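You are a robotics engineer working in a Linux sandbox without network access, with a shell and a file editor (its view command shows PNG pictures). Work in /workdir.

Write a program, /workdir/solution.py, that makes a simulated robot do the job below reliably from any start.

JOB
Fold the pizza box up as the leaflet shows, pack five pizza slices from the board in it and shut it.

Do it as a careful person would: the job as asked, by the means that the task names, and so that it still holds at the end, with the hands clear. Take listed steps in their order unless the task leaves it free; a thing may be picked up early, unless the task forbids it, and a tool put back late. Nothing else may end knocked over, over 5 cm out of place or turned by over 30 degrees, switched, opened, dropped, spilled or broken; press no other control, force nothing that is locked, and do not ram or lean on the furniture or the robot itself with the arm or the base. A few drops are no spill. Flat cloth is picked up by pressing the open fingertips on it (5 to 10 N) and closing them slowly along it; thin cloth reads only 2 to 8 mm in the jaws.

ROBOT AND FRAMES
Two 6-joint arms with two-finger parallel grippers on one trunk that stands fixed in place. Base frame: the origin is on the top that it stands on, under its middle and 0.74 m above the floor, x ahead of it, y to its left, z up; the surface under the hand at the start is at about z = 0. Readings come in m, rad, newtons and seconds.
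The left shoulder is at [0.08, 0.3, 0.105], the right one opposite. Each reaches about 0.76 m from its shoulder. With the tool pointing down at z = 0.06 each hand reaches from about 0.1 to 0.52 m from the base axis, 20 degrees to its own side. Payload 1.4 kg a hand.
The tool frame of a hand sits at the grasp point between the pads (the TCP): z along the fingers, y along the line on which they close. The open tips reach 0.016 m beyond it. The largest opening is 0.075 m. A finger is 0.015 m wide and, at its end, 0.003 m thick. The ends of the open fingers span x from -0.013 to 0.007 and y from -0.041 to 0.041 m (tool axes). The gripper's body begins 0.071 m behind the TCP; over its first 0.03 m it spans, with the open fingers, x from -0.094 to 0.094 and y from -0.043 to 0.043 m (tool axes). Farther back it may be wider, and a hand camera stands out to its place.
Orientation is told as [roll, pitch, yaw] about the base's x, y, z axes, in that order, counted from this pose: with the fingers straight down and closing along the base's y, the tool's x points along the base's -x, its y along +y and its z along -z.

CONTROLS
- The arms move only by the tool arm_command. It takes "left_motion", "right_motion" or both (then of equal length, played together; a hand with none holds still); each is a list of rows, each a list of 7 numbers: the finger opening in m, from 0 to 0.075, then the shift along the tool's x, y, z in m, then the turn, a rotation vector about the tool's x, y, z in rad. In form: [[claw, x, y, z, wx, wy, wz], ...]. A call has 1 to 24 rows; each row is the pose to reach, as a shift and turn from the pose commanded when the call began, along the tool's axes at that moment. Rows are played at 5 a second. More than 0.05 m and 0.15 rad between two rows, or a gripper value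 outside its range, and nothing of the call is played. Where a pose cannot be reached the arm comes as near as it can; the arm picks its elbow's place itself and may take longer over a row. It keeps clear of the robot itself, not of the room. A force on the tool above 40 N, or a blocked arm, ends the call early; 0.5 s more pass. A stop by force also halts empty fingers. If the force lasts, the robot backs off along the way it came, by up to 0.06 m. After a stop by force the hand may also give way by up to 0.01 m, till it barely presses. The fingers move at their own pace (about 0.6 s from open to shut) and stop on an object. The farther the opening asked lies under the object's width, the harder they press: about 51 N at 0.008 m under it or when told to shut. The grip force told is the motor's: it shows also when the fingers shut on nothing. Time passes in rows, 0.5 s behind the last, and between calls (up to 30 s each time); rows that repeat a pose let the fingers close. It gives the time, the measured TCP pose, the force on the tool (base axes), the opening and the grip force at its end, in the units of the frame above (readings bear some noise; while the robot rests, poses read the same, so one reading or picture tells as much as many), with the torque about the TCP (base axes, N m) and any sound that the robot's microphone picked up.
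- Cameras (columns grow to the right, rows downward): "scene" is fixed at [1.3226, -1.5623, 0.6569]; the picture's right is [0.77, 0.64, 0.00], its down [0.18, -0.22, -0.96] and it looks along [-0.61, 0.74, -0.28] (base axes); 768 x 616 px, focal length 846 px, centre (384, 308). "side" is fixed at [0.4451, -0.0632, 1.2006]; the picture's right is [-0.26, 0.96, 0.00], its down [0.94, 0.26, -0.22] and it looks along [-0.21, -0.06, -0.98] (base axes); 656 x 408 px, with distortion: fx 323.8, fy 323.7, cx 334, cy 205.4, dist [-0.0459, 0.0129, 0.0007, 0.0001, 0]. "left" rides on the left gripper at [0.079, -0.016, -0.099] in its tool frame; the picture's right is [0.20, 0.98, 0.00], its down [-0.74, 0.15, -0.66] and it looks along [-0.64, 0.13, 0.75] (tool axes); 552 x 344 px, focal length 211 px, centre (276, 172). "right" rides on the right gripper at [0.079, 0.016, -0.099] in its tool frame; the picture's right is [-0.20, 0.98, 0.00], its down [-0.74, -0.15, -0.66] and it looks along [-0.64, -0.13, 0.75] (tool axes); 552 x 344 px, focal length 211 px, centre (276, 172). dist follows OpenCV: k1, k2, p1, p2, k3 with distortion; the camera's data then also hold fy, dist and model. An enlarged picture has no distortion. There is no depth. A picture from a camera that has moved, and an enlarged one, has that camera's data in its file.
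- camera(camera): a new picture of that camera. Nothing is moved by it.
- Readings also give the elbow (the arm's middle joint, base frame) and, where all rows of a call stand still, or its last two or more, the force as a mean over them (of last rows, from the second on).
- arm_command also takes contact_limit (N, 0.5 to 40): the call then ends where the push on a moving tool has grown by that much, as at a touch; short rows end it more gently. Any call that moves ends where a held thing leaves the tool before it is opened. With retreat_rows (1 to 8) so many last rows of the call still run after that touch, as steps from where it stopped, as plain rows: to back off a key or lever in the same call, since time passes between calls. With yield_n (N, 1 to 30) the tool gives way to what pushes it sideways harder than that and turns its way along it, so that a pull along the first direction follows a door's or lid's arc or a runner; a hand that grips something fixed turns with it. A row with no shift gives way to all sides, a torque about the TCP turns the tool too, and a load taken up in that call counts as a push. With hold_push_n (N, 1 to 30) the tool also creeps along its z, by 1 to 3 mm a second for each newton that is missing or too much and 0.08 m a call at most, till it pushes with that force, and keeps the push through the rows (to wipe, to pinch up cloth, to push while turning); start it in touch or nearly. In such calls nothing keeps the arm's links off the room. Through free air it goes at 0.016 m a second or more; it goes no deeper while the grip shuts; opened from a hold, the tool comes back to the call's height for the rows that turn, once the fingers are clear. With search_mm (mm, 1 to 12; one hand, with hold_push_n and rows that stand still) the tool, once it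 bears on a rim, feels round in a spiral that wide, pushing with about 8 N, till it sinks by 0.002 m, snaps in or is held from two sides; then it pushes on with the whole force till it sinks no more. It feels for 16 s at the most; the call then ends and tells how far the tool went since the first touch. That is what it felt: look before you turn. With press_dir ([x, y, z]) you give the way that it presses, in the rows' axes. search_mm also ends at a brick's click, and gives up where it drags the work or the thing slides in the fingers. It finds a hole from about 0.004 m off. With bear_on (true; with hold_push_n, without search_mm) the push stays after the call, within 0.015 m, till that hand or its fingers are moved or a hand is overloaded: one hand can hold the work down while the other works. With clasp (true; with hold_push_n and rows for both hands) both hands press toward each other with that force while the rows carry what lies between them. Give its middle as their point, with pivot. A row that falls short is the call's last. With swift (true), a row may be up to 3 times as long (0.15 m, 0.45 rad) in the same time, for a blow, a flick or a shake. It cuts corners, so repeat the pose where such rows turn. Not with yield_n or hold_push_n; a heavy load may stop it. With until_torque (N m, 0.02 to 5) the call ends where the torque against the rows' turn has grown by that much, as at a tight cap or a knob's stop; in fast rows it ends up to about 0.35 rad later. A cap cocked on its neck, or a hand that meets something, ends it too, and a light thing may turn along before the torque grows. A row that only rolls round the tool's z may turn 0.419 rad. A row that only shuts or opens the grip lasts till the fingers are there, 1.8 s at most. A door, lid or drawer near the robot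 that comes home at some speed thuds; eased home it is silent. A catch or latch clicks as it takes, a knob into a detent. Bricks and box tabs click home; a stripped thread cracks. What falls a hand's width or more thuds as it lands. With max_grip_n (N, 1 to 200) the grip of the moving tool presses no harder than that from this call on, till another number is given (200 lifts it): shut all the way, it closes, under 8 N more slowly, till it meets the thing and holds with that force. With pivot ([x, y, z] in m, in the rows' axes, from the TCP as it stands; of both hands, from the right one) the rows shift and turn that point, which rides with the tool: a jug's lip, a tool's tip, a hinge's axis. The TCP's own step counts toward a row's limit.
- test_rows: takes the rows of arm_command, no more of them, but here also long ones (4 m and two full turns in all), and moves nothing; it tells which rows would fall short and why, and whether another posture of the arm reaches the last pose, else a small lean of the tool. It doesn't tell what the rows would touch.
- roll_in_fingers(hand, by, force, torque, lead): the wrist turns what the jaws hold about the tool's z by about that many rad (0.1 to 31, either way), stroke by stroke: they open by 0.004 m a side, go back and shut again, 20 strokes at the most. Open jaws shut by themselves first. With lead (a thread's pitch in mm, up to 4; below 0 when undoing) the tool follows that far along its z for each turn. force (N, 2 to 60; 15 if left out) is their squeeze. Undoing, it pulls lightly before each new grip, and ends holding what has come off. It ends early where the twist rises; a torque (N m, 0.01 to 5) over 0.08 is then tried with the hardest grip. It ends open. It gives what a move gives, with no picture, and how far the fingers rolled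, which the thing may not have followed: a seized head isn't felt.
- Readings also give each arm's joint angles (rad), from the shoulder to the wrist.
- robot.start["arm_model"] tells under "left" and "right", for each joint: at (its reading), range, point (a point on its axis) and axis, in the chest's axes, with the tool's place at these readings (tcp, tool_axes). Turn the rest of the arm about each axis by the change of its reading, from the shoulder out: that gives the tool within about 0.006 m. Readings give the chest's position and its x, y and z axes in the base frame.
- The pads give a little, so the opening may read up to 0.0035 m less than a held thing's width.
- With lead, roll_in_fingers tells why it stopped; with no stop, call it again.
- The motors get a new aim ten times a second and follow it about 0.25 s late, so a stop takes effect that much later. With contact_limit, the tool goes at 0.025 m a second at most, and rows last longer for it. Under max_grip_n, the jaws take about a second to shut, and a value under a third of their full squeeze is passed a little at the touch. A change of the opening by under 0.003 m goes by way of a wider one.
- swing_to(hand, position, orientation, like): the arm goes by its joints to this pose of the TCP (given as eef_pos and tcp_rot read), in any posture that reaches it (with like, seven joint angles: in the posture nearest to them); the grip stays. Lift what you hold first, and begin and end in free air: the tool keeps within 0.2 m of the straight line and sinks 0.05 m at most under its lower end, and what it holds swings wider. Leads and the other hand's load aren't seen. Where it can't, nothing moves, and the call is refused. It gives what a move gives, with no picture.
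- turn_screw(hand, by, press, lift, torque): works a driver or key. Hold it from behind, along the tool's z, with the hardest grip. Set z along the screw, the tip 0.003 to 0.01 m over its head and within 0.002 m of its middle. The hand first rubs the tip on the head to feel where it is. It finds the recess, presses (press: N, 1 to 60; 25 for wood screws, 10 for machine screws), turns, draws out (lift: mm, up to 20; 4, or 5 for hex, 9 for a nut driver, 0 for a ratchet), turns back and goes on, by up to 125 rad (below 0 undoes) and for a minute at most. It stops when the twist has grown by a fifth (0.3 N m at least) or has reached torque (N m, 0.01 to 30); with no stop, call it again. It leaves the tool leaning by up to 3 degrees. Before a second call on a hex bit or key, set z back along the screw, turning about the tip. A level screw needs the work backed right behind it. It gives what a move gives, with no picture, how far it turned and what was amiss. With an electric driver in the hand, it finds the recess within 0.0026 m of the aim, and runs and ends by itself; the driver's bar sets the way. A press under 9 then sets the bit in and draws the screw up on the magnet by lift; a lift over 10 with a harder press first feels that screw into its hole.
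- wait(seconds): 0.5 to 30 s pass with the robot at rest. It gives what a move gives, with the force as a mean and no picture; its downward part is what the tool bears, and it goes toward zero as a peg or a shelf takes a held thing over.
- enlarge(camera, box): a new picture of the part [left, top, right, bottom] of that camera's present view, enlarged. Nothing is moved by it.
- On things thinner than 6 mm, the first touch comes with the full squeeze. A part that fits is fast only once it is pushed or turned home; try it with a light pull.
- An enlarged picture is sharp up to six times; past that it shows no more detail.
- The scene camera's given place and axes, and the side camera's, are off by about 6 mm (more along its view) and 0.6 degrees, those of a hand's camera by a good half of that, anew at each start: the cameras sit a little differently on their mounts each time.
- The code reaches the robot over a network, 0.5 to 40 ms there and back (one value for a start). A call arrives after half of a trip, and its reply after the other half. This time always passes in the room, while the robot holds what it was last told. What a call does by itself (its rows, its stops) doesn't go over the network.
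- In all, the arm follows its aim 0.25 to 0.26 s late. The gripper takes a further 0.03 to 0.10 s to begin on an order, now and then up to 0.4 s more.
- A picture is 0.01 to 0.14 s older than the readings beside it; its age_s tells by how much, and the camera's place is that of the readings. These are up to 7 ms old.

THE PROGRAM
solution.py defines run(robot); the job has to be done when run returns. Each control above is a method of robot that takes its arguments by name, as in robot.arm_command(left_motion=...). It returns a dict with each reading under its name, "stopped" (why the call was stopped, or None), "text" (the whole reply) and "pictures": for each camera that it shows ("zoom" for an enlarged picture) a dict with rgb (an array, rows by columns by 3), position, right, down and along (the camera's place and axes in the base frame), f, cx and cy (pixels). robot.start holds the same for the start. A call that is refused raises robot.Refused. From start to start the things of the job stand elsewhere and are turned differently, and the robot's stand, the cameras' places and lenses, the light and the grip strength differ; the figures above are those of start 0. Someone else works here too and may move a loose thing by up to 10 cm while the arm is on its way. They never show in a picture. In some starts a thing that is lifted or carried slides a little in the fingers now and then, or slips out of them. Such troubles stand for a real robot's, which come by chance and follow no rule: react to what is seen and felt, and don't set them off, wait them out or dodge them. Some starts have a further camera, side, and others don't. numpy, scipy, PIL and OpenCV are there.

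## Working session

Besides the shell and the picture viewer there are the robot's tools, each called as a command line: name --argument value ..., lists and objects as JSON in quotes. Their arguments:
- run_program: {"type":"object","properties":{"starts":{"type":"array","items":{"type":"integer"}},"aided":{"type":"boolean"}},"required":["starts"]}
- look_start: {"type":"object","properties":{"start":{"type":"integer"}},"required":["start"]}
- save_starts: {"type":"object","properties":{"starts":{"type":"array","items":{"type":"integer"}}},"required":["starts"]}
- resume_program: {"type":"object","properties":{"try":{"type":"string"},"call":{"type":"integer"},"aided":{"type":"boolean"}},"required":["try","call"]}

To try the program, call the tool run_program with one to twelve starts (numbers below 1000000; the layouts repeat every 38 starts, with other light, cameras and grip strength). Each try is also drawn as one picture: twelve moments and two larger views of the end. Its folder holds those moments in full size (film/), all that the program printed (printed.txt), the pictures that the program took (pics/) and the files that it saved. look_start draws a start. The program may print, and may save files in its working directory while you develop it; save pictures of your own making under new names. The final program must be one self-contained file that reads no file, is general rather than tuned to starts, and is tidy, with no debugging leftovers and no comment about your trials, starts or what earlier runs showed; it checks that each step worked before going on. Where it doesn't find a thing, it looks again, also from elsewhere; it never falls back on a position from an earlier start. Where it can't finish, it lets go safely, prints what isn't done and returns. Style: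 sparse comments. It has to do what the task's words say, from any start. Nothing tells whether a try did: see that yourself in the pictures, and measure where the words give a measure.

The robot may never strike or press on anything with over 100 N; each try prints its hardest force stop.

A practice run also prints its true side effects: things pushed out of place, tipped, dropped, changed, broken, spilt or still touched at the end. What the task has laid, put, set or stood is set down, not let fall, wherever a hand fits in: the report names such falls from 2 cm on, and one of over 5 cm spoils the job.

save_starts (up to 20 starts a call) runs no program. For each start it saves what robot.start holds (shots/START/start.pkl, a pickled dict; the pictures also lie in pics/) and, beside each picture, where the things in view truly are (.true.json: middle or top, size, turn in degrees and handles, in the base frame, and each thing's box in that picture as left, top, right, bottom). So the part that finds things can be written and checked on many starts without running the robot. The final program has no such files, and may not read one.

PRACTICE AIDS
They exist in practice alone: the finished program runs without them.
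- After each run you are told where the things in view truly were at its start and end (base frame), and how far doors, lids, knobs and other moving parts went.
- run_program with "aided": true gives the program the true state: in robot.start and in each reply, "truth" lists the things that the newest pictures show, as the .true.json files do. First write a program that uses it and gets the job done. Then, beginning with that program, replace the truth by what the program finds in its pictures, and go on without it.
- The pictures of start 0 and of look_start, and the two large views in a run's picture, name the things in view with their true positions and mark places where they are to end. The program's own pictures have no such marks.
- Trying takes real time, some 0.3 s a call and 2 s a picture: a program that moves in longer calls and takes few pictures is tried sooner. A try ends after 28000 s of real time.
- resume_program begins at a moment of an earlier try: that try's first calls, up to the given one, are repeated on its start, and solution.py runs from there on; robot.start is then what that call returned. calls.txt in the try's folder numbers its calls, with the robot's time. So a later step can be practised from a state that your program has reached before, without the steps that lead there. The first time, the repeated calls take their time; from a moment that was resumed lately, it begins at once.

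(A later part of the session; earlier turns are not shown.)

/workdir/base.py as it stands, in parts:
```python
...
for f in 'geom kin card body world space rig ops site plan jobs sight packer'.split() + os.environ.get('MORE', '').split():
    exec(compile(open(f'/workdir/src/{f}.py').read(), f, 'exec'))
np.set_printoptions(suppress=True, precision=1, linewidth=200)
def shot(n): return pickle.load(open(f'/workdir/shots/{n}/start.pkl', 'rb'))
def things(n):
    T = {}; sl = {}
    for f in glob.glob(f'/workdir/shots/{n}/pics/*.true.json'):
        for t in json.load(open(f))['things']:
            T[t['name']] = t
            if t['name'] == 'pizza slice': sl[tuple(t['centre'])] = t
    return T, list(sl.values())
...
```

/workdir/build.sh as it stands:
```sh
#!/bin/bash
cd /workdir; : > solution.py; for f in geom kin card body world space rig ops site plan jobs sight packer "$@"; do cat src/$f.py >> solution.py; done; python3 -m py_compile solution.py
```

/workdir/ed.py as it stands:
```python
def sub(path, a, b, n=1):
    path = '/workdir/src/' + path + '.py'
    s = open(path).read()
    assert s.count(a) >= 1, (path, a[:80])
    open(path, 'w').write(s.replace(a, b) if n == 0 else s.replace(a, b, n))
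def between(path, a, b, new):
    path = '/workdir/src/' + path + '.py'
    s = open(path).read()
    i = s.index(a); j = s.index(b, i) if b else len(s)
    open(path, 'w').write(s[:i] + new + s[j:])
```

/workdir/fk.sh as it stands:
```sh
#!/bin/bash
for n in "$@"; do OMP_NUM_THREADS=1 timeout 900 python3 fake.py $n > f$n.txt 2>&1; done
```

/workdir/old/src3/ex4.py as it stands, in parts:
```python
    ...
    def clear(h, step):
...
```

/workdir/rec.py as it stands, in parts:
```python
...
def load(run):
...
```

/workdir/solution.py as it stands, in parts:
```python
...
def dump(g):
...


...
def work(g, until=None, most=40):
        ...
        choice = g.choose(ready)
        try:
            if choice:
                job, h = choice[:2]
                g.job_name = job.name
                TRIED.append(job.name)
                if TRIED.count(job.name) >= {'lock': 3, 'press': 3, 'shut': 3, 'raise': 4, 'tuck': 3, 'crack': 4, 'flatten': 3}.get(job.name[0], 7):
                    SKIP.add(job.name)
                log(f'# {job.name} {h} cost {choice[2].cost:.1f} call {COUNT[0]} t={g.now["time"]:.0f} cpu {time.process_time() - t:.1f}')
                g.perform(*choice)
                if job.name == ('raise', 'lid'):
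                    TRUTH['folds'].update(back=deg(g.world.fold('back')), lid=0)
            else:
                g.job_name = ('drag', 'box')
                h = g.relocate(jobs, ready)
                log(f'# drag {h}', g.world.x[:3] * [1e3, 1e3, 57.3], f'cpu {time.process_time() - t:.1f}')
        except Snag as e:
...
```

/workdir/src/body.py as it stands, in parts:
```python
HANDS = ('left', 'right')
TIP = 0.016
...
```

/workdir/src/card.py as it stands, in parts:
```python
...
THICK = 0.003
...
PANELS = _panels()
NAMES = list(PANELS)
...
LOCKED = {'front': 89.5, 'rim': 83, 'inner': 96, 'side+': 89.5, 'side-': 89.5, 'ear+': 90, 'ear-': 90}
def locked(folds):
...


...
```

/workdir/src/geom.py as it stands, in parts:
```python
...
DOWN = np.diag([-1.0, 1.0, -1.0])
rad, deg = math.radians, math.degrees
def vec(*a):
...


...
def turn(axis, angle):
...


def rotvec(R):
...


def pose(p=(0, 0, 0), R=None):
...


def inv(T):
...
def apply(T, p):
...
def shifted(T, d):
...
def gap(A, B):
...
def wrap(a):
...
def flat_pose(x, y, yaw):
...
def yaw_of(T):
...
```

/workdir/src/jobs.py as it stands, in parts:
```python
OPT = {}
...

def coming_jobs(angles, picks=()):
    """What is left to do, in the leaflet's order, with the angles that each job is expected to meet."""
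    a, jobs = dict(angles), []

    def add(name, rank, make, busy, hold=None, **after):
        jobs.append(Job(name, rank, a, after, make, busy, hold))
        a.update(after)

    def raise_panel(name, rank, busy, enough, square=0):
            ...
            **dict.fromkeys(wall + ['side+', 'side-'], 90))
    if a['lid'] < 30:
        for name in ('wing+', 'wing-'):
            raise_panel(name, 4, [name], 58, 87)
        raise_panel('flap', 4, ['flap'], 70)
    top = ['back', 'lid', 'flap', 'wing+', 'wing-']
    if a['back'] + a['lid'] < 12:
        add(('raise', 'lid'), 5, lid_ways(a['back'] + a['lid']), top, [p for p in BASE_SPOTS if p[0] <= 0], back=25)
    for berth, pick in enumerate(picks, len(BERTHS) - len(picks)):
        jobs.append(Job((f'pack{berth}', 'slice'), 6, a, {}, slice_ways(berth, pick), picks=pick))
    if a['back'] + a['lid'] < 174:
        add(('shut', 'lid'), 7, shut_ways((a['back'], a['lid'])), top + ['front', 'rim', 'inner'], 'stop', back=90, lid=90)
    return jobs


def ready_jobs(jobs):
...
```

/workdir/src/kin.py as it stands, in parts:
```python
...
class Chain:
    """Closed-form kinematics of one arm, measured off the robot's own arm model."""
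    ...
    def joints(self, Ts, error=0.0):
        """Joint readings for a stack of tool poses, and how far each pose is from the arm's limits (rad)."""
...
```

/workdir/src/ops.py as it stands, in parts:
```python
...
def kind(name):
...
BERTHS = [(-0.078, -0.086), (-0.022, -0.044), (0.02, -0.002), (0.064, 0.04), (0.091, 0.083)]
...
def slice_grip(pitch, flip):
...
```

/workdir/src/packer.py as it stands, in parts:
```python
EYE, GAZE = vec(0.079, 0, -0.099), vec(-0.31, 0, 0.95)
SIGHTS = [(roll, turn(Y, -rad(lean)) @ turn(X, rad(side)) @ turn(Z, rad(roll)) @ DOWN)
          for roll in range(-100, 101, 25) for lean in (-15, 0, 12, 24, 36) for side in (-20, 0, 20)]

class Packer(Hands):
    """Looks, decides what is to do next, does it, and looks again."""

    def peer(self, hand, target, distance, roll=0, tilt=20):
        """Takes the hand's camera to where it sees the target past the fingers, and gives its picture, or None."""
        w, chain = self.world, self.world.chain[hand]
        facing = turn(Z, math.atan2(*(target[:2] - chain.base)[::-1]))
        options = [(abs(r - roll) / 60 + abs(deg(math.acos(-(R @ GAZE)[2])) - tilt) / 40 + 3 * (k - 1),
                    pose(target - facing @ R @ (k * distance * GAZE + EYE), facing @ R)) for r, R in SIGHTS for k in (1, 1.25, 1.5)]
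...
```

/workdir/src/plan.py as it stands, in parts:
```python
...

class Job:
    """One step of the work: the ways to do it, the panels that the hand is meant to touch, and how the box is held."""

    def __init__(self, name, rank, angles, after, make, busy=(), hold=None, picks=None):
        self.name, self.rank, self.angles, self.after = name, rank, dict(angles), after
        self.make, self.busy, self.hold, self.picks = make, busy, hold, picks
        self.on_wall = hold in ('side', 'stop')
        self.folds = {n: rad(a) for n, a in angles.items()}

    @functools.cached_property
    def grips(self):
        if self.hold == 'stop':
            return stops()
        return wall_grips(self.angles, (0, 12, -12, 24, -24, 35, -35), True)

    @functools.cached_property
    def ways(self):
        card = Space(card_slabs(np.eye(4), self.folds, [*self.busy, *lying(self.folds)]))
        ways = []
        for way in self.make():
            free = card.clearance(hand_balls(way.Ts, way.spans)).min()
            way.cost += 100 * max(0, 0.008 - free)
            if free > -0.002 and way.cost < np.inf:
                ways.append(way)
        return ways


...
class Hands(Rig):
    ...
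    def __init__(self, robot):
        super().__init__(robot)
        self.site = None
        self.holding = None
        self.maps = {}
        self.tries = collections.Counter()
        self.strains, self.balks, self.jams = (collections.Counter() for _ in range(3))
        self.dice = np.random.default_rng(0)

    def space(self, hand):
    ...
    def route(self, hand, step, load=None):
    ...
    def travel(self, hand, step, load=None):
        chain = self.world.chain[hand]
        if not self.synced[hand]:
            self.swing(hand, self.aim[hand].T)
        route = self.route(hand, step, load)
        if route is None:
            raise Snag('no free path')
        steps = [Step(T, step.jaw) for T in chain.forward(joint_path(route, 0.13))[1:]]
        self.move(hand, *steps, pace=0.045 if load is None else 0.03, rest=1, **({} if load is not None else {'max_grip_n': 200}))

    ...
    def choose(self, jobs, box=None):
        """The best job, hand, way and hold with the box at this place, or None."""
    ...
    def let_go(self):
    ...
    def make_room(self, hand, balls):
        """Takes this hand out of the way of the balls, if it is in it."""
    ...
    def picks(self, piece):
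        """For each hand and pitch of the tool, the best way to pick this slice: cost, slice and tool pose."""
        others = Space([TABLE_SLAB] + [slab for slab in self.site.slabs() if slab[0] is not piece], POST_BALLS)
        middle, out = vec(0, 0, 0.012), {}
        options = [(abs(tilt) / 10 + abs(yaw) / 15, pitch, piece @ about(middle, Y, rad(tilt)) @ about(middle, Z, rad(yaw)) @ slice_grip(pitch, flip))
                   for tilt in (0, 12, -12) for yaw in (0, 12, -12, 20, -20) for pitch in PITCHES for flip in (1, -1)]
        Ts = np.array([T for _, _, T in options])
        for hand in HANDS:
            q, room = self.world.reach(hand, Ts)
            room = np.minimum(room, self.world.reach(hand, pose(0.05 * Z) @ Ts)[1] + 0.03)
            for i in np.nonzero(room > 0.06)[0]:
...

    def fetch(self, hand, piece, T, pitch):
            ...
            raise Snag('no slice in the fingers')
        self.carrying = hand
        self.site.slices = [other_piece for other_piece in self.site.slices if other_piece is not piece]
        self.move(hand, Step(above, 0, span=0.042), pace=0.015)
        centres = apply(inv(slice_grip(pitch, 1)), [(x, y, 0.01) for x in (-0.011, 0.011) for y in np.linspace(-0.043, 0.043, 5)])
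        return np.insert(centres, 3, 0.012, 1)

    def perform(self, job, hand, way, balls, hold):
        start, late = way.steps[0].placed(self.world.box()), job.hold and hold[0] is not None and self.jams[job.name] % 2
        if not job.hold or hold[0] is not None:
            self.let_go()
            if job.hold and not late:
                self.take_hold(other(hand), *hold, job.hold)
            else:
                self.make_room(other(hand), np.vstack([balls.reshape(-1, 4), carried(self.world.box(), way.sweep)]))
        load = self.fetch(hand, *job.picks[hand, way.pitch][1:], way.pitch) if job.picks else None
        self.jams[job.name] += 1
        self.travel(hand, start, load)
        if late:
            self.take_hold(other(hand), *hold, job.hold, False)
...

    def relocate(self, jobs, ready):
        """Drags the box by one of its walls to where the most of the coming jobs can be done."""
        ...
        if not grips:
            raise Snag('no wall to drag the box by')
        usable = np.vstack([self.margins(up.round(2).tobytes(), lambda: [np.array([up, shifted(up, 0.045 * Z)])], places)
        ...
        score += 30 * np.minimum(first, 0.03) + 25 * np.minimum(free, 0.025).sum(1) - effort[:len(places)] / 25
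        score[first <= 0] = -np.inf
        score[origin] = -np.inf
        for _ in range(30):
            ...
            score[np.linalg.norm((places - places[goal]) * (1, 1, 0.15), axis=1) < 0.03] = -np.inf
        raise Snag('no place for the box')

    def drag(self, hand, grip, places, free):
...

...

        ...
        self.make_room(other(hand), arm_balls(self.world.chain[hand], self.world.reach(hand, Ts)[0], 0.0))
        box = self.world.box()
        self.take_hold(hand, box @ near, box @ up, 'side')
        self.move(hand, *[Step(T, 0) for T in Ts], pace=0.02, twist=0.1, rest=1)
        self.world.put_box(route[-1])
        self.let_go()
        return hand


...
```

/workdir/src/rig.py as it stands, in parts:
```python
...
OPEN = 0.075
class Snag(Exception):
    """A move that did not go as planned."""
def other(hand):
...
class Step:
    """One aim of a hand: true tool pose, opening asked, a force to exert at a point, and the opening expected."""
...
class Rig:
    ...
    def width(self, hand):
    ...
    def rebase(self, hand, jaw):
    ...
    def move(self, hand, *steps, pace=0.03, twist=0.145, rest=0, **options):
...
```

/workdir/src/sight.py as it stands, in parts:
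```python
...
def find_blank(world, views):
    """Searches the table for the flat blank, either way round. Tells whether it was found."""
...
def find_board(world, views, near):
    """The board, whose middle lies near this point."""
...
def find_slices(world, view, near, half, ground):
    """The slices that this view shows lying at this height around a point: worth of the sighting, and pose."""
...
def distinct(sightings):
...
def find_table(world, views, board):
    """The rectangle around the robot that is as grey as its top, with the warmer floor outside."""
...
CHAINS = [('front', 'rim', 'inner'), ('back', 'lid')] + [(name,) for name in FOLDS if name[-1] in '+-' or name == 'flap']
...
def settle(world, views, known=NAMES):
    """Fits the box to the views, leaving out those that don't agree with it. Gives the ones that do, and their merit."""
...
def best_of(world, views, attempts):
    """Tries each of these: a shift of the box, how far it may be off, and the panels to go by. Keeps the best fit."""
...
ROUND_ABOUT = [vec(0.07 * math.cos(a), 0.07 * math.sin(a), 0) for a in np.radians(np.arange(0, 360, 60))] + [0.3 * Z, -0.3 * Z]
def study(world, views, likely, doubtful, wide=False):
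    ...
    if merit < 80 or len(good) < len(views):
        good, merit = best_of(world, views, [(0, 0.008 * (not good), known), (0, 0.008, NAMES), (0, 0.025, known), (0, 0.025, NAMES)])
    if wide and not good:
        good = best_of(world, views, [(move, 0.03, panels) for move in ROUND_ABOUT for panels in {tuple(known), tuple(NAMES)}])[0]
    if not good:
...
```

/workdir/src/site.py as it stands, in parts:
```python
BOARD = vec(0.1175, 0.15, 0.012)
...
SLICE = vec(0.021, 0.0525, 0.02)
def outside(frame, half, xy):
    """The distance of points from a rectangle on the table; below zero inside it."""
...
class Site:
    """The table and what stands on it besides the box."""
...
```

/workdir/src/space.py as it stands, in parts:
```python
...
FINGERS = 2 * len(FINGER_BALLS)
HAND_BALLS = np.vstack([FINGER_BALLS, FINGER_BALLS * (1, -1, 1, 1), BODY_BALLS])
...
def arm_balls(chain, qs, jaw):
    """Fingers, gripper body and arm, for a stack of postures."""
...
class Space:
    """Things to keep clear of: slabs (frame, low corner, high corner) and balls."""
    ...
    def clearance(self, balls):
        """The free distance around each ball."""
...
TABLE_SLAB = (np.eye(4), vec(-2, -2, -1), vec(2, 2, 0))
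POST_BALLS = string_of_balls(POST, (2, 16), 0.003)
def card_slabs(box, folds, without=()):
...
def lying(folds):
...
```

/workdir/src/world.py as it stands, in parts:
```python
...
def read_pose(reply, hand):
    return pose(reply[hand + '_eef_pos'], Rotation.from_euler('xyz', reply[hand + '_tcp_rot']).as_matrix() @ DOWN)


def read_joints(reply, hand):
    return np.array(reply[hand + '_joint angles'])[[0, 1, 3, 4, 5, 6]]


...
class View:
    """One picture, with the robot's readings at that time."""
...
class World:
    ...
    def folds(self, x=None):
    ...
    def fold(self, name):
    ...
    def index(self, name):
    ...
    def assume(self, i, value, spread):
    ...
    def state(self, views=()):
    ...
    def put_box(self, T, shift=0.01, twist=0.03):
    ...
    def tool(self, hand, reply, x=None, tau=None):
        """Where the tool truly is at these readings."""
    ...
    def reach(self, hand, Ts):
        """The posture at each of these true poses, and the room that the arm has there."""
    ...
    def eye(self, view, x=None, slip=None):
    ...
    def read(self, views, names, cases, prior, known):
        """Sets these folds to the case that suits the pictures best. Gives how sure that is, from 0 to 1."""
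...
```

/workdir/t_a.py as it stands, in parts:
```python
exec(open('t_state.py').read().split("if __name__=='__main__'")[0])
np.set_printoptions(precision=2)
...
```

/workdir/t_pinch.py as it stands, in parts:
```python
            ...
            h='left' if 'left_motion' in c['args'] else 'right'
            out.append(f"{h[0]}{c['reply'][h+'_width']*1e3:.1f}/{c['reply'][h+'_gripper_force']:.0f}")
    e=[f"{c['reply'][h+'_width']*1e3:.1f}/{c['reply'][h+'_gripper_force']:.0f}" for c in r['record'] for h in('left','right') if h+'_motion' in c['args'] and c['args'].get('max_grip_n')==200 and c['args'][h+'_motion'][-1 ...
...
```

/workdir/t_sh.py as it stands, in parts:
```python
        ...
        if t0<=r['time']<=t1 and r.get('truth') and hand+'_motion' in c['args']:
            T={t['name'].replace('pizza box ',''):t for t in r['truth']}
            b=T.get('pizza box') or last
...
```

```bash
cd /workdir; python3 - <<'EOF'
from ed import *
sub('sight',"[(0, 0.008 * (not good), known), (0, 0.008, NAMES), (0, 0.025, known), (0, 0.025, NAMES)])\n    if wide and not good:\n        good = best_of(world, views, [(move, 0.03, panels) for move in ROUND_ABOUT for panels in {tuple(known), tuple(NAMES)}])[0]",
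"""[(0, 0.008 * (not good), known), (0, 0.008, NAMES), (0, 0.025, known)])
    for moves, choices in (([0], (NAMES, lying(world.folds()))), (ROUND_ABOUT * wide, (known,)), (ROUND_ABOUT * wide, (NAMES,))):
        if moves and not good:
            good = best_of(world, views, [(move, 0.03, panels) for move in moves for panels in choices])[0]""")
between('packer','class Packer',None,'''SURVEYS = [((0.4, 0.5, 50), (0.42, 0.24, 0), (0.3, 0.05, -75)), ((0.15, 0.6, 75), (0.58, 0.35, 0), (0.5, 0.0, -50), (0.15, 0.12, -100))]
PORTIONS = len(BERTHS)
ATTEMPTS = {'pry': 18, 'press': 8, 'flatten': 3, 'crack': 8, 'tuck': 4, 'raise': 8, 'lock': 8, 'shut': 8, 'drag': 40}


class Stuck(Exception):
    """The work can't go on."""


class Watcher(Hands):
    """Keeps track of the box and the pizza with the cameras."""

    def peer(self, hand, target, distance, roll=0, tilt=20):
        """Takes the hand's camera to where it sees the target past the fingers, and gives its picture, or None."""
        w, chain = self.world, self.world.chain[hand]
        facing = turn(Z, math.atan2(*(target[:2] - chain.base)[::-1]))
        options = [(abs(r - roll) / 60 + abs(deg(math.acos(-(R @ GAZE)[2])) - tilt) / 40 + 3 * (k - 1),
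                    pose(target - facing @ R @ (k * distance * GAZE + EYE), facing @ R)) for r, R in SIGHTS for k in (1, 1.25, 1.5)]
        cost, Ts = (np.array(a) for a in zip(*options))
        q, room = w.reach(hand, Ts)
        things = Space([TABLE_SLAB] + card_slabs(w.box(), w.folds()) + self.site.slabs(), POST_BALLS)
        for i in [i for i in np.argsort(cost) if room[i] > 0.15][:40]:
            balls = arm_balls(chain, q[i], OPEN)
            free = things.clearance(balls)
            if free.min() > 0.003 and free[:len(HAND_BALLS)].min() > 0.03:
                try:
                    self.make_room(other(hand), balls)
                    if self.route(hand, Step(Ts[i], OPEN)):
                        self.travel(hand, Step(Ts[i], OPEN))
                        return self.view(hand)
                except Snag:
                    return self.recover()

    def nearest(self, point):
        return sorted(HANDS, key=lambda hand: abs(np.linalg.norm(self.world.chain[hand].base - point[:2]) - 0.3))

    def glances(self, target, distance, hands):
        """Pictures of a spot from one place after another."""
        for hand, roll, farther in ((0, 0, 1), (0, 60, 1.2), (1, 0, 1.2), (0, -60, 1), (1, -50, 1.4)):
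            view = self.peer(hands[hand], target, distance * farther, roll * (1 if hands[hand] == 'left' else -1), 15)
            if view:
                yield view

    def fixed_views(self, around, half):
        return [self.view(camera, around, half) for camera in self.fixed]

    def survey(self, spots):
        views = self.fixed_views((0.3, 0.22, 0), 0.45) + self.fixed_views((0.3, -0.22, 0), 0.45)
        for hand, s in zip(HANDS, (1, -1)):
            views += [self.peer(hand, vec(x, s * y, 0), 0.38, s * roll, 30) for x, y, roll in spots]
        return [view for view in views if view]

    def get_bearings(self):
        """Finds the blank, learns the errors of arms and cameras on it, and finds the pizza and the table."""
        w, views = self.world, [View(camera, picture, self.now) for camera, picture in self.robot.start['pictures'].items()]
        before = w.state()
        for spots in SURVEYS:
            views += self.survey(spots)
            if find_blank(w, views):
                break
            w.restore(before)
        else:
            raise Stuck('the box was not found')
        self.find_pizza(views)
        spots = apply(w.box(), [(u, v, 0) for u in (-0.13, 0.08) for v in (-0.09, 0.09)])
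        for hand in self.nearest(w.x)[::-1]:
            order = np.argsort(np.abs(np.linalg.norm(spots[:, :2] - w.chain[hand].base, axis=1) - 0.3))
            for spot, roll, tilt in zip(spots[order[[0, 1, 0, 2]]], (0, 75, -75, 0), (20, 25, 25, 42)):
                view = self.peer(hand, spot, 0.21, roll, tilt)
                settle(w, [view] if view else [])
        self.find_pizza()
        self.site.table, self.site.half = find_table(w, views, self.site.board)
        self.look(None, [w.folds()], [])

    def pizza_views(self):
        middle = self.site.board[:3, 3]
        if np.linalg.norm(middle) < 2:
            for k, view in enumerate(self.glances(middle, 0.32, self.nearest(middle))):
                yield [view] + self.fixed_views(middle, 0.4) * (k == 1)
        for spots in SURVEYS:
            yield self.survey(spots)

    def find_pizza(self, views=()):
        """Looks the board over, and then farther afield, till all slices that aren't packed are found."""
        site, seen, sightings = self.site, [], []
        for batch in itertools.chain([views] * bool(views), self.pizza_views()):
            seen += batch
            sightings += [(worth * (0.6 if view.camera == 'scene' else 1), T, view) for view in batch
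                          for worth, T in find_slices(self.world, view, vec(0.3, 0), 0.8, BOARD[2])]
            places = [T[:3, 3] for _, T in distinct([s[:2] for s in sightings])]
            if places or np.linalg.norm(site.board[:3, 3]) < 2:
                near = site.board[:3, 3] if np.linalg.norm(site.board[:3, 3]) < 2 else np.median(places, 0)
                site.board = find_board(self.world, seen, near)
            found = [s for worth, T, view in sightings for s in ([(worth, T)] if outside(site.board, BOARD, T[:3, 3]) < 0 else
                                                                 find_slices(self.world, view, T[:3, 3], 0.07, 0.002))]
            site.slices = [T for _, T in distinct(found) if self.berth_of(T) not in range(self.packed)]
            if len(site.slices) + self.packed >= PORTIONS:
                break
        if not site.slices:
            raise Stuck('no more pizza was found')
        site.slices = site.slices[:PORTIONS - self.packed]

    def berth_of(self, T):
        """The number of the place in the box that this slice lies in, if any."""
        T = inv(self.world.box()) @ T
        off = np.abs(np.array(BERTHS)[:, 1] - T[1, 3])
        if off.min() < 0.023 and abs(T[0, 3]) < 0.03 and abs(T[0, 1]) > 0.85:
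            return off.argmin()

    def slices_in_box(self, view):
        box = self.world.box()
        return [s for s in find_slices(self.world, view, box[:3, 3], 0.17, THICK) if outside(box, vec(0.079, 0.126), s[1][:3, 3]) < 0]

    def check_packed(self, hand):
        """Counts the slice just laid, unless it is seen to lie astray."""
        found, target = [], apply(self.world.box(), (0, BERTHS[self.packed][1] * 0.7, 0.02))
        for view in itertools.chain([self.view(hand)], itertools.islice(self.glances(target, 0.22, (hand, other(hand))), 2)):
            found = distinct(found + self.slices_in_box(view))
            berths = [self.berth_of(T) for _, T in found]
            if self.packed in berths:
                break
        else:
            if any(berth not in range(self.packed) and self.picks(T) for berth, (_, T) in zip(berths, found)):
                raise Snag('the slice lies astray')
        self.packed += 1

    def check_slice(self, hand, piece):
        found = [T for _, T in find_slices(self.world, self.view(hand), piece[:3, 3], 0.1, piece[2, 3])
                 if gap(T, piece)[0] < 0.026 and abs(T[:3, 1] @ piece[:3, 1]) > 0.95]
        if not found:
            raise Snag('the slice is not where it was')
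        return found[0] @ flat_pose(0, 0, math.pi * (found[0][:3, 1] @ piece[:3, 1] < 0))

    def check_box(self, hand):
        w, views = self.world, [self.view(hand)]
        before = w.box()
        if best_of(w, views, [(0, 0.003, NAMES)])[1] < 25:
            views += self.fixed_views(before[:3, 3] + 0.03 * Z, 0.3)
            if not best_of(w, views, [(0, 0.003, NAMES)])[0]:
                raise Snag('the box is not where it was')
        if gap(before, w.box())[0] > 0.015:
            raise Snag('the box has moved')
        return w.box()

    def look(self, hand, likely, doubtful):
        """Brings the estimate of the box up to date, with more pictures till the doubtful folds are sure."""
        w = self.world
        for name, angle in w.folds().items():
            if not (name in LOCKED and locked(w.folds())):
                w.assume(w.index(name), angle, 0.06 if name in ('back', 'lid') and locked(w.folds()) else 0.03 * (abs(angle) > 0.02))

        def middle(names):
            frames = w.frames()
            return np.mean([apply(frames[NAMES.index(name)], (*PANELS[name]['outline'].mean(0), 0)) for name in names], 0)

        views = [self.view(hand)] * bool(hand) + self.fixed_views(middle(['base', 'back', *doubtful[:1]]), 0.3) if hand else []
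        target = middle(['base', *doubtful[:1] * 2])
        hands = (hand, other(hand)) if hand else self.nearest(target)
        before, more = w.state(), self.glances(target, 0.22, hands)
        for attempt in range(5):
            sure = study(w, views[-5:], likely, doubtful, attempt > 0) if views else None
            if sure is not None and (attempt >= 3 or all(s > 0.85 for names, s in sure.items() if set(names) & set(doubtful))):
                return
            views += itertools.islice(more, 1)
            if sure is None and attempt == 1:
                views += self.fixed_views(target, 0.45)
            w.restore(before)
        raise Stuck('the box was lost from sight')

    def recover(self):
        """Puts back a slice that is still held, opens both hands and backs them off the work."""
        if self.carrying and self.width(self.carrying) > 0.025:
            with contextlib.suppress(Snag):
                self.put_back()
        for hand in sorted(HANDS, key=lambda h: h == self.holding):
            T, jaw = self.tool(hand), min(OPEN, self.width(hand) + 0.02)
            if self.space(hand).clearance(self.balls(hand))[:FINGERS].min() < 0.012:
                self.rebase(hand, jaw)
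                with contextlib.suppress(Snag):
                    self.move(hand, Step(T, jaw), Step(T, jaw), Step(shifted(T, -0.035 * T[:3, 2] + 0.025 * Z), jaw), max_grip_n=200)
        self.holding = self.carrying = None


class Packer(Watcher):
    """Decides what is to do next, does it, and looks at what came of it."""

    def __init__(self, robot):
        super().__init__(robot)
        self.attempts, self.setbacks = collections.Counter(), collections.Counter()
        self.pick_lists, self.stocked = {}, False

    def angles(self):
        return {name: deg(angle) for name, angle in self.world.folds().items()}

    def spent(self, job):
        return self.attempts[job.name] >= ATTEMPTS.get(job.name[0], 8)

    def jobs(self):
        for piece in self.site.slices:
            key = (len(self.site.slices), piece.tobytes())
            if key not in self.pick_lists or any(pick[1] is not piece for pick in self.pick_lists[key].values()):
                self.pick_lists[key] = self.picks(piece)
        picks = sorted((self.pick_lists[len(self.site.slices), piece.tobytes()] for piece in self.site.slices),
                       key=lambda picks: (not picks, all(pick[1][2, 3] > 0.006 for pick in picks.values())))
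        jobs = coming_jobs(self.angles(), self.packed, picks)
        return [job for job in jobs if not (job.optional and self.spent(job))]

    def work(self):
        while jobs := self.jobs():
            if jobs[0].rank >= 6 and self.packed < PORTIONS and not (self.stocked and self.site.slices):
                self.let_go()
                self.find_pizza()
                self.stocked = True
                continue
            ready = [job for job in ready_jobs(jobs) if not self.spent(job)]
            if not ready or self.attempts['drag', 'box'] >= ATTEMPTS['drag']:
                raise Stuck('the step "%s %s" did not succeed' % jobs[0].name)
            choice = self.choose([job for job in ready if self.setbacks[job.name] < 3])
            if choice:
                self.attempt(*choice)
            else:
                self.move_box(jobs, ready)

    def attempt(self, job, hand, *how):
        (verb, panel), before, snagged = job.name, self.world.folds(), False
        self.attempts[job.name] += 1
        try:
            self.perform(job, hand, *how)
            if job.picks:
                self.check_packed(hand)
        except Snag:
            snagged, self.stocked = True, False
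            self.recover()
        doubtful = {'slice': [], 'lid': ['lid'] + ['flap'] * (verb == 'shut')}.get(panel, [panel])
        doubtful += ['side' + panel[-1]] * (kind(panel) in ('ear', 'heel')) + ['side+', 'ear+', 'side-', 'ear-'] * (verb == 'lock')
        if snagged or doubtful:
            self.look(hand, [before, self.world.folds(), {**before, **{name: rad(a) for name, a in job.after.items()}}], doubtful)
        chain = next((names for names in CHAINS if panel in names), ())
        gain = sum(self.world.fold(name) - before[name] for name in chain)
        if (snagged if job.picks else gain < rad(3) or verb in ('lock', 'shut')):
            self.tries[job.name] += 1
            self.setbacks[job.name] += 1

    def move_box(self, jobs, ready):
        before, hand, shun = self.world.folds(), None, any(self.setbacks[job.name] >= 3 for job in ready)
        self.attempts['drag', 'box'] += 1
        self.setbacks.clear()
        try:
            hand = self.relocate(jobs, ready, shun)
        except Snag as snag:
            self.recover()
            if isinstance(snag, NoPlace) and not shun:
                for job in ready:
                    self.attempts[job.name] += 3
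        self.look(hand, [before], [])


def run(robot):
    packer = Packer(robot)
    try:
        packer.get_bearings()
        packer.work()
        print('The box is folded, packed and shut.')
    except (Stuck, Snag) as reason:
        print(f'Not done: {reason}; {packer.packed} of {PORTIONS} slices are packed.')
    with contextlib.suppress(Snag):
        packer.let_go()
    packer.recover()
''')
sub('plan','''        self.site = None
        self.holding = None
''','''        self.site = Site(np.eye(4), vec(1, 1), flat_pose(9, 9, 0), [])
        self.holding, self.picked, self.packed, self.shunned = None, None, 0, []
''')
sub('plan','''        chain = self.world.chain[hand]
        if not self.synced[hand]:''','''        chain = self.world.chain[hand]
        if hand == self.holding:
            self.let_go()
        if not self.synced[hand]:''')
sub('plan','hold=None, picks=None):','hold=None, picks=None, optional=False):')
sub('plan','self.make, self.busy, self.hold, self.picks = make, busy, hold, picks','self.make, self.busy, self.hold, self.picks, self.optional = make, busy, hold, picks, optional')
sub('plan','''        others = Space([TABLE_SLAB] + [slab for slab in self.site.slabs() if slab[0] is not piece], POST_BALLS)
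''','''        box = self.world.box()
        slabs = [TABLE_SLAB] + [slab for slab in self.site.slabs() if slab[0] is not piece]
        if piece[2, 3] < 0.006:
            slabs += card_slabs(box, self.world.folds()) + [(box @ flat_pose(0, v, math.pi / 2), SLICE * (-1, -1, 0), SLICE)
                                                            for _, v in BERTHS[:self.packed]]
        others = Space(slabs, POST_BALLS)
''')
sub('plan','''        self.carrying = hand
        self.site.slices = [other_piece for other_piece in self.site.slices if other_piece is not piece]
        self.move(hand, Step(above, 0, span=0.042), pace=0.015)
        centres = apply(inv(slice_grip(pitch, 1)), [(x, y, 0.01) for x in (-0.011, 0.011) for y in np.linspace(-0.043, 0.043, 5)])
        return np.insert(centres, 3, 0.012, 1)
''','''        centres = apply(inv(slice_grip(pitch, 1)), [(x, y, 0.01) for x in (-0.011, 0.011) for y in np.linspace(-0.043, 0.043, 5)])
        self.carrying, self.picked = hand, (T, np.insert(centres, 3, 0.012, 1))
        self.site.slices = [other_piece for other_piece in self.site.slices if other_piece is not piece]
        self.move(hand, Step(above, 0, span=0.042), pace=0.015)
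        return self.picked[1]

    def put_back(self):
        hand, (T, load) = self.carrying, self.picked
        above, here = shifted(T, 0.05 * Z), self.tool(hand)
        self.move(hand, Step(shifted(here, max(0, 0.08 - here[2, 3]) * Z), 0, span=0.042), pace=0.015)
        self.travel(hand, Step(above, 0, span=0.042), load)
        self.move(hand, Step(shifted(T, 0.003 * Z), 0), pace=0.012, rest=2)
        self.carrying = None
        self.move(hand, *[Step(shifted(T, 0.003 * Z), 0.06)] * 3, Step(above, 0.06), pace=0.015)
''')
sub('plan','def relocate(self, jobs, ready):','def relocate(self, jobs, ready, shun=False):')
sub('plan',"raise Snag('no wall to drag the box by')","raise NoPlace('no wall to drag the box by')")
sub('plan',"raise Snag('no place for the box')","raise NoPlace('no place for the box')")
sub('plan','''        score[first <= 0] = -np.inf
''','''        self.shunned += [(ready[0].rank, w.x[:3].copy())] * shun
        for rank, place in self.shunned:
            off = np.hypot(np.linalg.norm(places[:, :2] - place[:2], axis=1), 0.15 * wrap(places[:, 2] - place[2]))
            score -= 6 * (rank == ready[0].rank) * np.exp(-(off / 0.07) ** 2)
        score[first <= 0] = -np.inf
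''')
sub('plan','class Job:','''class NoPlace(Snag):
    """The box can't be taken to where the next job could be done."""


class Job:''')
sub('jobs','def coming_jobs(angles, picks=()):','def coming_jobs(angles, packed, picks):')
sub('jobs',"jobs.append(Job(name, rank, a, after, make, busy, hold))","jobs.append(Job(name, rank, a, after, make, busy, hold, optional=name[0] in ('flatten', 'tuck') or name == ('raise', 'lid')))")
sub('jobs',"enumerate(picks, len(BERTHS) - len(picks))","enumerate(picks, packed)")
EOF
cat > src/dev.py <<'EOF'


import pickle, time, traceback
T0 = time.time()
LOG = open('log.txt', 'w')
np.set_printoptions(suppress=True, precision=1, linewidth=200)
SHORT = {'front wall': 'front', 'wall top': 'rim', 'inner wall': 'inner', 'back wall': 'back', 'lid': 'lid', 'lid flap': 'flap',
         'left side': 'side-', 'right side': 'side+', 'left front ear': 'ear-', 'right front ear': 'ear+',
         'left back ear': 'heel-', 'right back ear': 'heel+', 'left lid wing': 'wing-', 'right lid wing': 'wing+'}
TRUTH = dict(folds={}, seen=set(), box=None, slices=[], board=None)
RECORD, VIEWS, SHOWN, SAID, COUNT, FRESH, SNAP = [], [], {}, set(), [0], set(), set()


def log(*a):
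    print(*a, file=LOG, flush=True)


def ints(a):
    return ','.join(f'{x:.0f}' for x in a)


def note(reply):
    if not reply.get('truth'):
        return
    TRUTH['seen'], TRUTH['slices'] = set(), []
    for t in reply['truth']:
        n = t['name'].replace('pizza box ', '')
        if n in SHORT:
            TRUTH['folds'][SHORT[n]] = t['now']; TRUTH['seen'].add(SHORT[n]); FRESH.add(SHORT[n])
        elif n == 'pizza box':
            TRUTH['box'] = t
        elif n == 'pizza slice':
            TRUTH['slices'].append(t)
        elif n == 'board':
            TRUTH['board'] = t


def hook(cls, name):
    def wrapper(f):
        old = getattr(cls, name)
        setattr(cls, name, lambda self, *a, **k: f(old, self, *a, **k))
    return wrapper


@hook(Rig, 'call')
def _(old, self, name, **args):
    if self.now['time'] > OPT.get('limit', 9999) and not OPT.get('over'):
        OPT['over'] = 1
        raise Stuck('OUT OF TIME')
    r = old(self, name, **args)
    COUNT[0] += 1
    note(r)
    if 'left_eef_pos' in r:
        RECORD.append(dict(name=name, args=args, reply={k: v for k, v in r.items() if k not in ('pictures', 'text')}))
    if r.get('stopped'):
        log('   stopped:', r['stopped'][:110])
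    for line in r['text'].split('\n'):
        if line.strip() and not line.startswith(('time', 'left_', 'right_', 'chest', 'truth', 'left joints allow', 'right joints allow')) and name not in ('camera', 'enlarge') and line[:40] not in SAID:
            log('   TEXT', line[:250])
            if 'short' not in line and 'sound' not in line and 'click' not in line and 'heard' not in line:
                SAID.add(line[:40])
    return r


def true_box():
    b = TRUTH['box']
    return flat_pose(b['centre'][0], b['centre'][1], rad(b['yaw'] - 90))


def true_slice(t):
    return pose(vec(*t['centre']) - 0.01 * Z, turn(Z, rad(t['yaw'])))


def box_error(w):
    if not TRUTH['box']:
        return ''
    return 'err ' + ints([*(w.x[:2] - true_box()[:2, 3]) * 1e3, deg(wrap(w.x[2] - yaw_of(true_box())))])


def show(g, h, tag=''):
    b = TRUTH['box']
    T = g.tool(h); B = g.world.box()
    w = g.now[h + '_width']
    e = np.degrees(rotvec(T[:3, :3] @ g.aim[h].T[:3, :3].T))
    ang = ' '.join(f"{k}={v:.0f}" for k, v in sorted(TRUTH['folds'].items()) if abs(v - SHOWN.get(k, 0)) > 1.5)
    SHOWN.update({k: v for k, v in TRUTH['folds'].items() if abs(v - SHOWN.get(k, 0)) > 1.5})
    box = f" box={ints(vec(*b['centre']) * 1000)} {b['yaw'] - 90:.0f} t{b['tilt']}" if b else ''
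    log(f"{tag} {h[0]} tip={ints(apply(inv(B) @ T, (0, 0, TIP)) * 1000)} w={w * 1000:.0f} e={ints(e)} F={ints(g.now[h + '_force'])} g={g.now[h + '_gripper_force']:.0f}" + (box if box != SHOWN.get('box') else '') + ' ' + ang)
    SHOWN['box'] = box


@hook(Rig, 'view')
def _(old, self, camera, around=None, half=0.3):
    v = old(self, camera, around, half)
    VIEWS.append(dict(camera=camera, jpg=cv2.imencode('.jpg', v.rgb, [cv2.IMWRITE_JPEG_QUALITY, 96, cv2.IMWRITE_JPEG_SAMPLING_FACTOR, cv2.IMWRITE_JPEG_SAMPLING_FACTOR_444])[1], f=v.f, centre=v.centre, told=v.told, call=COUNT[0], job=getattr(self, 'job_name', ('survey', '')),
                      reply={k: a for k, a in self.now.items() if k not in ('pictures', 'text')}, x=self.world.x.copy(), P=self.world.P.copy(),
                      truth=pickle.loads(pickle.dumps(TRUTH)), site=dict(vars(self.site)), packed=self.packed))
    return v


@hook(Hands, 'play')
def _(old, self, hand, move, box, vigour):
    old(self, hand, move, box, vigour)
    show(self, hand, ' ')
    if self.job_name[0] in SNAP:
        self.view('scene', box[:3, 3] + 0.04 * Z, 0.25)


@hook(Hands, 'take_hold')
def _(old, self, hand, *a):
    old(self, hand, *a)
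    show(self, hand, '  hold')


@hook(Packer, 'attempt')
def _(old, self, job, hand, way, *a):
    self.job_name = job.name
    log(f'# {job.name} {hand} cost {way.cost:.1f} call {COUNT[0]} t={self.now["time"]:.0f} cpu {time.process_time():.0f}')
    old(self, job, hand, way, *a)


@hook(Packer, 'move_box')
def _(old, self, jobs, ready):
    self.job_name = ('drag', 'box')
    log(f'# {self.job_name} for {ready[0].name} call {COUNT[0]} t={self.now["time"]:.0f} cpu {time.process_time():.0f}')
    old(self, jobs, ready)


_snag = Snag.__init__
Snag.__init__ = lambda self, *a: (log('SNAG', *a), _snag(self, *a))[1]
_study = study


def study(w, views, likely, doubtful, wide=False):
    sure = _study(w, views, likely, doubtful, wide)
    log('   study', ''.join(v.camera[:2] for v in views), 'LOST' if sure is None else ' '.join(f'{n[0]}:{deg(w.fold(n[0])):.0f}/{s:.2f}' for n, s in sure.items()))
    return sure


@hook(Watcher, 'look')
def _(old, self, hand, likely, doubtful):
    FRESH.clear()
    old(self, hand, likely, doubtful)
    w, a = self.world, self.angles()
    ang = ' '.join(f"{k}={v:.0f}" for k, v in sorted(a.items()) if abs(v - SHOWN.get('e' + k, 0)) > 2.5)
    SHOWN.update({'e' + k: v for k, v in a.items() if abs(v - SHOWN.get('e' + k, 0)) > 2.5})
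    bad = ' '.join(f"{k}:{a[k]:.0f}~{TRUTH['folds'][k]:.0f}" for k in sorted(FRESH) if abs(a[k] - TRUTH['folds'][k]) > (15 if k in ('rim', 'inner') else 6))
    log('   look', ints(w.x[:3] * [1e3, 1e3, 57.3]), box_error(w), '->', ang, 'WRONG ' + bad if bad else '')


@hook(Watcher, 'check_box')
def _(old, self, hand):
    x, n = self.world.x.copy(), COUNT[0]
    box = old(self, hand)
    log('   check', COUNT[0] - n, 'moved', ints((self.world.x - x)[:3] * [1e3, 1e3, 57.3]), box_error(self.world))
    return box


@hook(Watcher, 'find_pizza')
def _(old, self, *a):
    n = COUNT[0]
    old(self, *a)
    b = TRUTH['board']
    log('   pizza', len(self.site.slices), 'calls', COUNT[0] - n, 'board', ints(self.site.board[:2, 3] * 1e3), b and 'err ' + ints((self.site.board[:2, 3] - b['centre'][:2]) * 1e3), [round(T[2, 3] * 1e3) for T in self.site.slices])


@hook(Watcher, 'slices_in_box')
def _(old, self, view):
    found = old(self, view)
    B = inv(self.world.box())
    log('   in box', [ints([*(B @ T)[:2, 3] * 1e3, deg(yaw_of(B @ T)) % 180]) for _, T in found],
        [ints([*apply(inv(true_box()), t['centre']) * 1e3, (t['yaw'] - TRUTH['box']['yaw'] + 90) % 180]) for t in TRUTH['slices']
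         if np.abs(apply(inv(true_box()), t['centre'])[:2] / (0.09, 0.135)).max() <= 1])
    return found


def _plain(o):
    if isinstance(o, dict):
        return {k: _plain(v) for k, v in o.items()}
    if isinstance(o, (list, tuple)):
        return (list if isinstance(o, list) else tuple)(_plain(v) for v in o)
    return o


def variant(tag, options):
    import os
    for i in range(99):
        try:
            os.close(os.open(f'/tmp/variant_{tag}_{i}', os.O_CREAT | os.O_EXCL))
            break
        except FileExistsError:
            pass
    OPT.update(options[i % len(options)])
    log('variant', i, OPT, os.getcwd())


@hook(Packer, '__init__')
def _(old, self, robot):
    old(self, robot)
    if OPT.get('no_side'):
        self.fixed = ['scene']
        robot.start['pictures'].pop('side', None)


@hook(Packer, 'work')
def _(old, self):
    try:
        old(self)
        log('DONE')
    except Stuck as e:
        log('STUCK', e)
        raise


_run = run


def logged_run(robot):
    note(robot.start)
    try:
        _run(robot)
    except Exception:
        log(traceback.format_exc())
        raise
    finally:
        pickle.dump(_plain(dict(views=VIEWS, record=RECORD, start=dict(robot.start))), open('rec.pkl', 'wb'))
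        log(f'real {time.time() - T0:.0f} sim {RECORD[-1]["reply"]["time"]:.0f} cpu {time.process_time():.0f}')
EOF
cat > fake.py <<'EOF'
"""Kinematic stand-in for the robot, to test the planning."""
import pickle, sys, json, glob, time
for f in 'geom kin card body world space rig ops site plan jobs sight packer'.split():
    exec(compile(open(f'/workdir/src/{f}.py').read(), f'src/{f}.py', 'exec'))
np.set_printoptions(suppress=True, precision=1, linewidth=200)
def things(n):
    T = {}; sl = {}
    for f in glob.glob(f'/workdir/shots/{n}/pics/*.true.json'):
        for t in json.load(open(f))['things']:
            T[t['name']] = t
            if t['name'] == 'pizza slice': sl[tuple(t['centre'])] = t
    return T, list(sl.values())
class Fake:
    class Refused(Exception): pass
    def __init__(self, n):
        self.start = pickle.load(open(f'/workdir/shots/{n}/start.pkl', 'rb'))
        self.chain = {h: Chain(self.start, h) for h in HANDS}
        self.T = {h: read_pose(self.start, h) for h in HANDS}
        self.w = {h: 0.075 for h in HANDS}
        self.t = 0
    def reply(self):
        r = dict(stopped=None, text='heard: click', time=self.t)
        for h in HANDS:
            r[h + '_eef_pos'] = self.T[h][:3, 3]; r[h + '_tcp_rot'] = Rotation.from_matrix(self.T[h][:3, :3] @ DOWN).as_euler('xyz')
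            r[h + '_joint angles'] = np.insert(self.chain[h].joints([self.T[h]])[0][0], 2, 0)
            r[h + '_width'] = self.w[h]; r[h + '_force'] = np.zeros(3); r[h + '_gripper_force'] = 0
        return r
    def arm_command(self, **a):
        for h in HANDS:
            if h + '_motion' in a:
                row = a[h + '_motion'][-1]
                self.T[h] = self.T[h] @ pose(row[1:4], turn(row[4:], 1.0)); self.w[h] = max(row[0], 0.042 if a.get('max_grip_n') == 6.5 else 0.003)
                self.t += 0.5 + 0.2 * len(a[h + '_motion'])
        return self.reply()
    def swing_to(self, hand, position, orientation, like):
        self.T[hand] = pose(position, Rotation.from_euler('xyz', orientation).as_matrix() @ DOWN)
        return self.reply()
class Sim(Packer):
    def feel(self, hand, step, spot, height, stay=0):
        self.move(hand, step); return 0.0
    def check_box(self, hand): return self.world.box()
    def check_slice(self, hand, piece): return piece
    def check_packed(self, hand): self.packed += 1
    def find_pizza(self):
        if not self.site.slices: raise Stuck('no pizza')
    def look(self, hand, likely, doubtful):
        if len(likely) > 1:
            for name, a in (likely[0] if self.failed else likely[2]).items():
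                if self.job.name[0] == 'crack' and name == self.job.name[1] and not self.failed: a = likely[1][name]
                self.world.assume(self.world.index(name), a, 0)
    def save(self, tag):
        pickle.dump((self.world.x, self.site.slices, self.robot.T, self.robot.w, self.holding, self.packed), open(f'/workdir/fail{self.n}{tag}.pkl', 'wb'))
    def perform(self, *a):
        try: super().perform(*a)
        except Snag as e:
            self.failed = True; print('SNAG', e, end=' '); raise
    def attempt(self, job, hand, way, *a):
        self.job, self.failed, t = job, False, time.process_time(); self.save('a')
        super().attempt(job, hand, way, *a)
        print(f'{job.name[0]} {job.name[1]} {hand[0]} cost {way.cost:.1f} t={self.now["time"]:.0f} cpu {time.process_time() - t:.1f}', flush=True)
        if self.failed: __import__('shutil').copy(f'/workdir/fail{self.n}a.pkl', f'/workdir/fail{self.n}.pkl')
    def relocate(self, jobs, ready, shun):
        t = time.process_time(); self.save('a')
        try: h = super().relocate(jobs, ready, shun)
        except Snag as e:
            print('SNAG', e, [j.name for j in ready], flush=True); __import__('shutil').copy(f'/workdir/fail{self.n}a.pkl', f'/workdir/fail{self.n}.pkl')
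            if isinstance(e, NoPlace) and not shun: raise Stuck(f'no place {ready[0].name}')
            raise
        print(f'#{h[0]}', *(self.world.x[:3] * [1e3, 1e3, 57.3]).round().astype(int), f'cpu {time.process_time() - t:.1f}', flush=True)
def setup(n):
    T, sl = things(n)
    g = Sim(Fake(n)); g.n = n
    b = T.get('board') or dict(centre=np.mean([t['centre'] for t in sl], 0), yaw=sl[0]['yaw'])
    g.site = Site(*pickle.load(open('/workdir/tables.pkl', 'rb'))[n], flat_pose(*b['centre'][:2], rad(b['yaw'])), [pose(vec(*t['centre']) - 0.01 * Z, turn(Z, rad(t['yaw']))) for t in sl])
    g.packed = 5 - len(sl)
    g.world.put_box(flat_pose(*T['pizza box']['centre'][:2], rad(T['pizza box']['yaw'] - 90)))
    return g
def restore(n):
    g = setup(n)
    g.world.x, g.site.slices, g.robot.T, g.robot.w, g.holding, g.packed = pickle.load(open(f'/workdir/fail{n}.pkl', 'rb'))
    g.now = g.robot.reply()
    for h in HANDS: g.rebase(h, g.robot.w[h])
    return g
if __name__ == '__main__':
    g = (restore if sys.argv[2:] else setup)(int(sys.argv[1]))
    try:
        g.work(); print('DONE', round(g.now['time']), 'drags', g.attempts['drag', 'box'], 'cpu', round(time.process_time()))
    except Stuck as e:
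        print('STUCK', e)
EOF
cat > src/e18.py <<'EOF'


def run(robot):
    variant('e30', [dict(limit=1500), dict(no_side=1, limit=1500)])
    SNAP.update(['shut', 'lock'])
    logged_run(robot)
EOF
./build.sh dev e18; (./fk.sh 8 2 &  ./fk.sh 13 10; wait); for n in 8 2 13 10; do echo -n "$n: "; tail -n3 f$n.txt | tr '\n' '|'; echo; done
```

```text
8: raise front l cost 0.0 t=219 cpu 0.1|SNAG no place for the box [('lock', 'front')]|STUCK no place ('lock', 'front')|
2: raise front l cost 0.0 t=280 cpu 0.1|SNAG no place for the box [('lock', 'front')]|STUCK no place ('lock', 'front')|
13: raise front l cost 0.0 t=256 cpu 0.1|SNAG no place for the box [('lock', 'front')]|STUCK no place ('lock', 'front')|
10: pack3 slice l cost 0.0 t=527 cpu 0.1|SNAG no place for the box [('pack4', 'slice')]|STUCK no place ('pack4', 'slice')|
```

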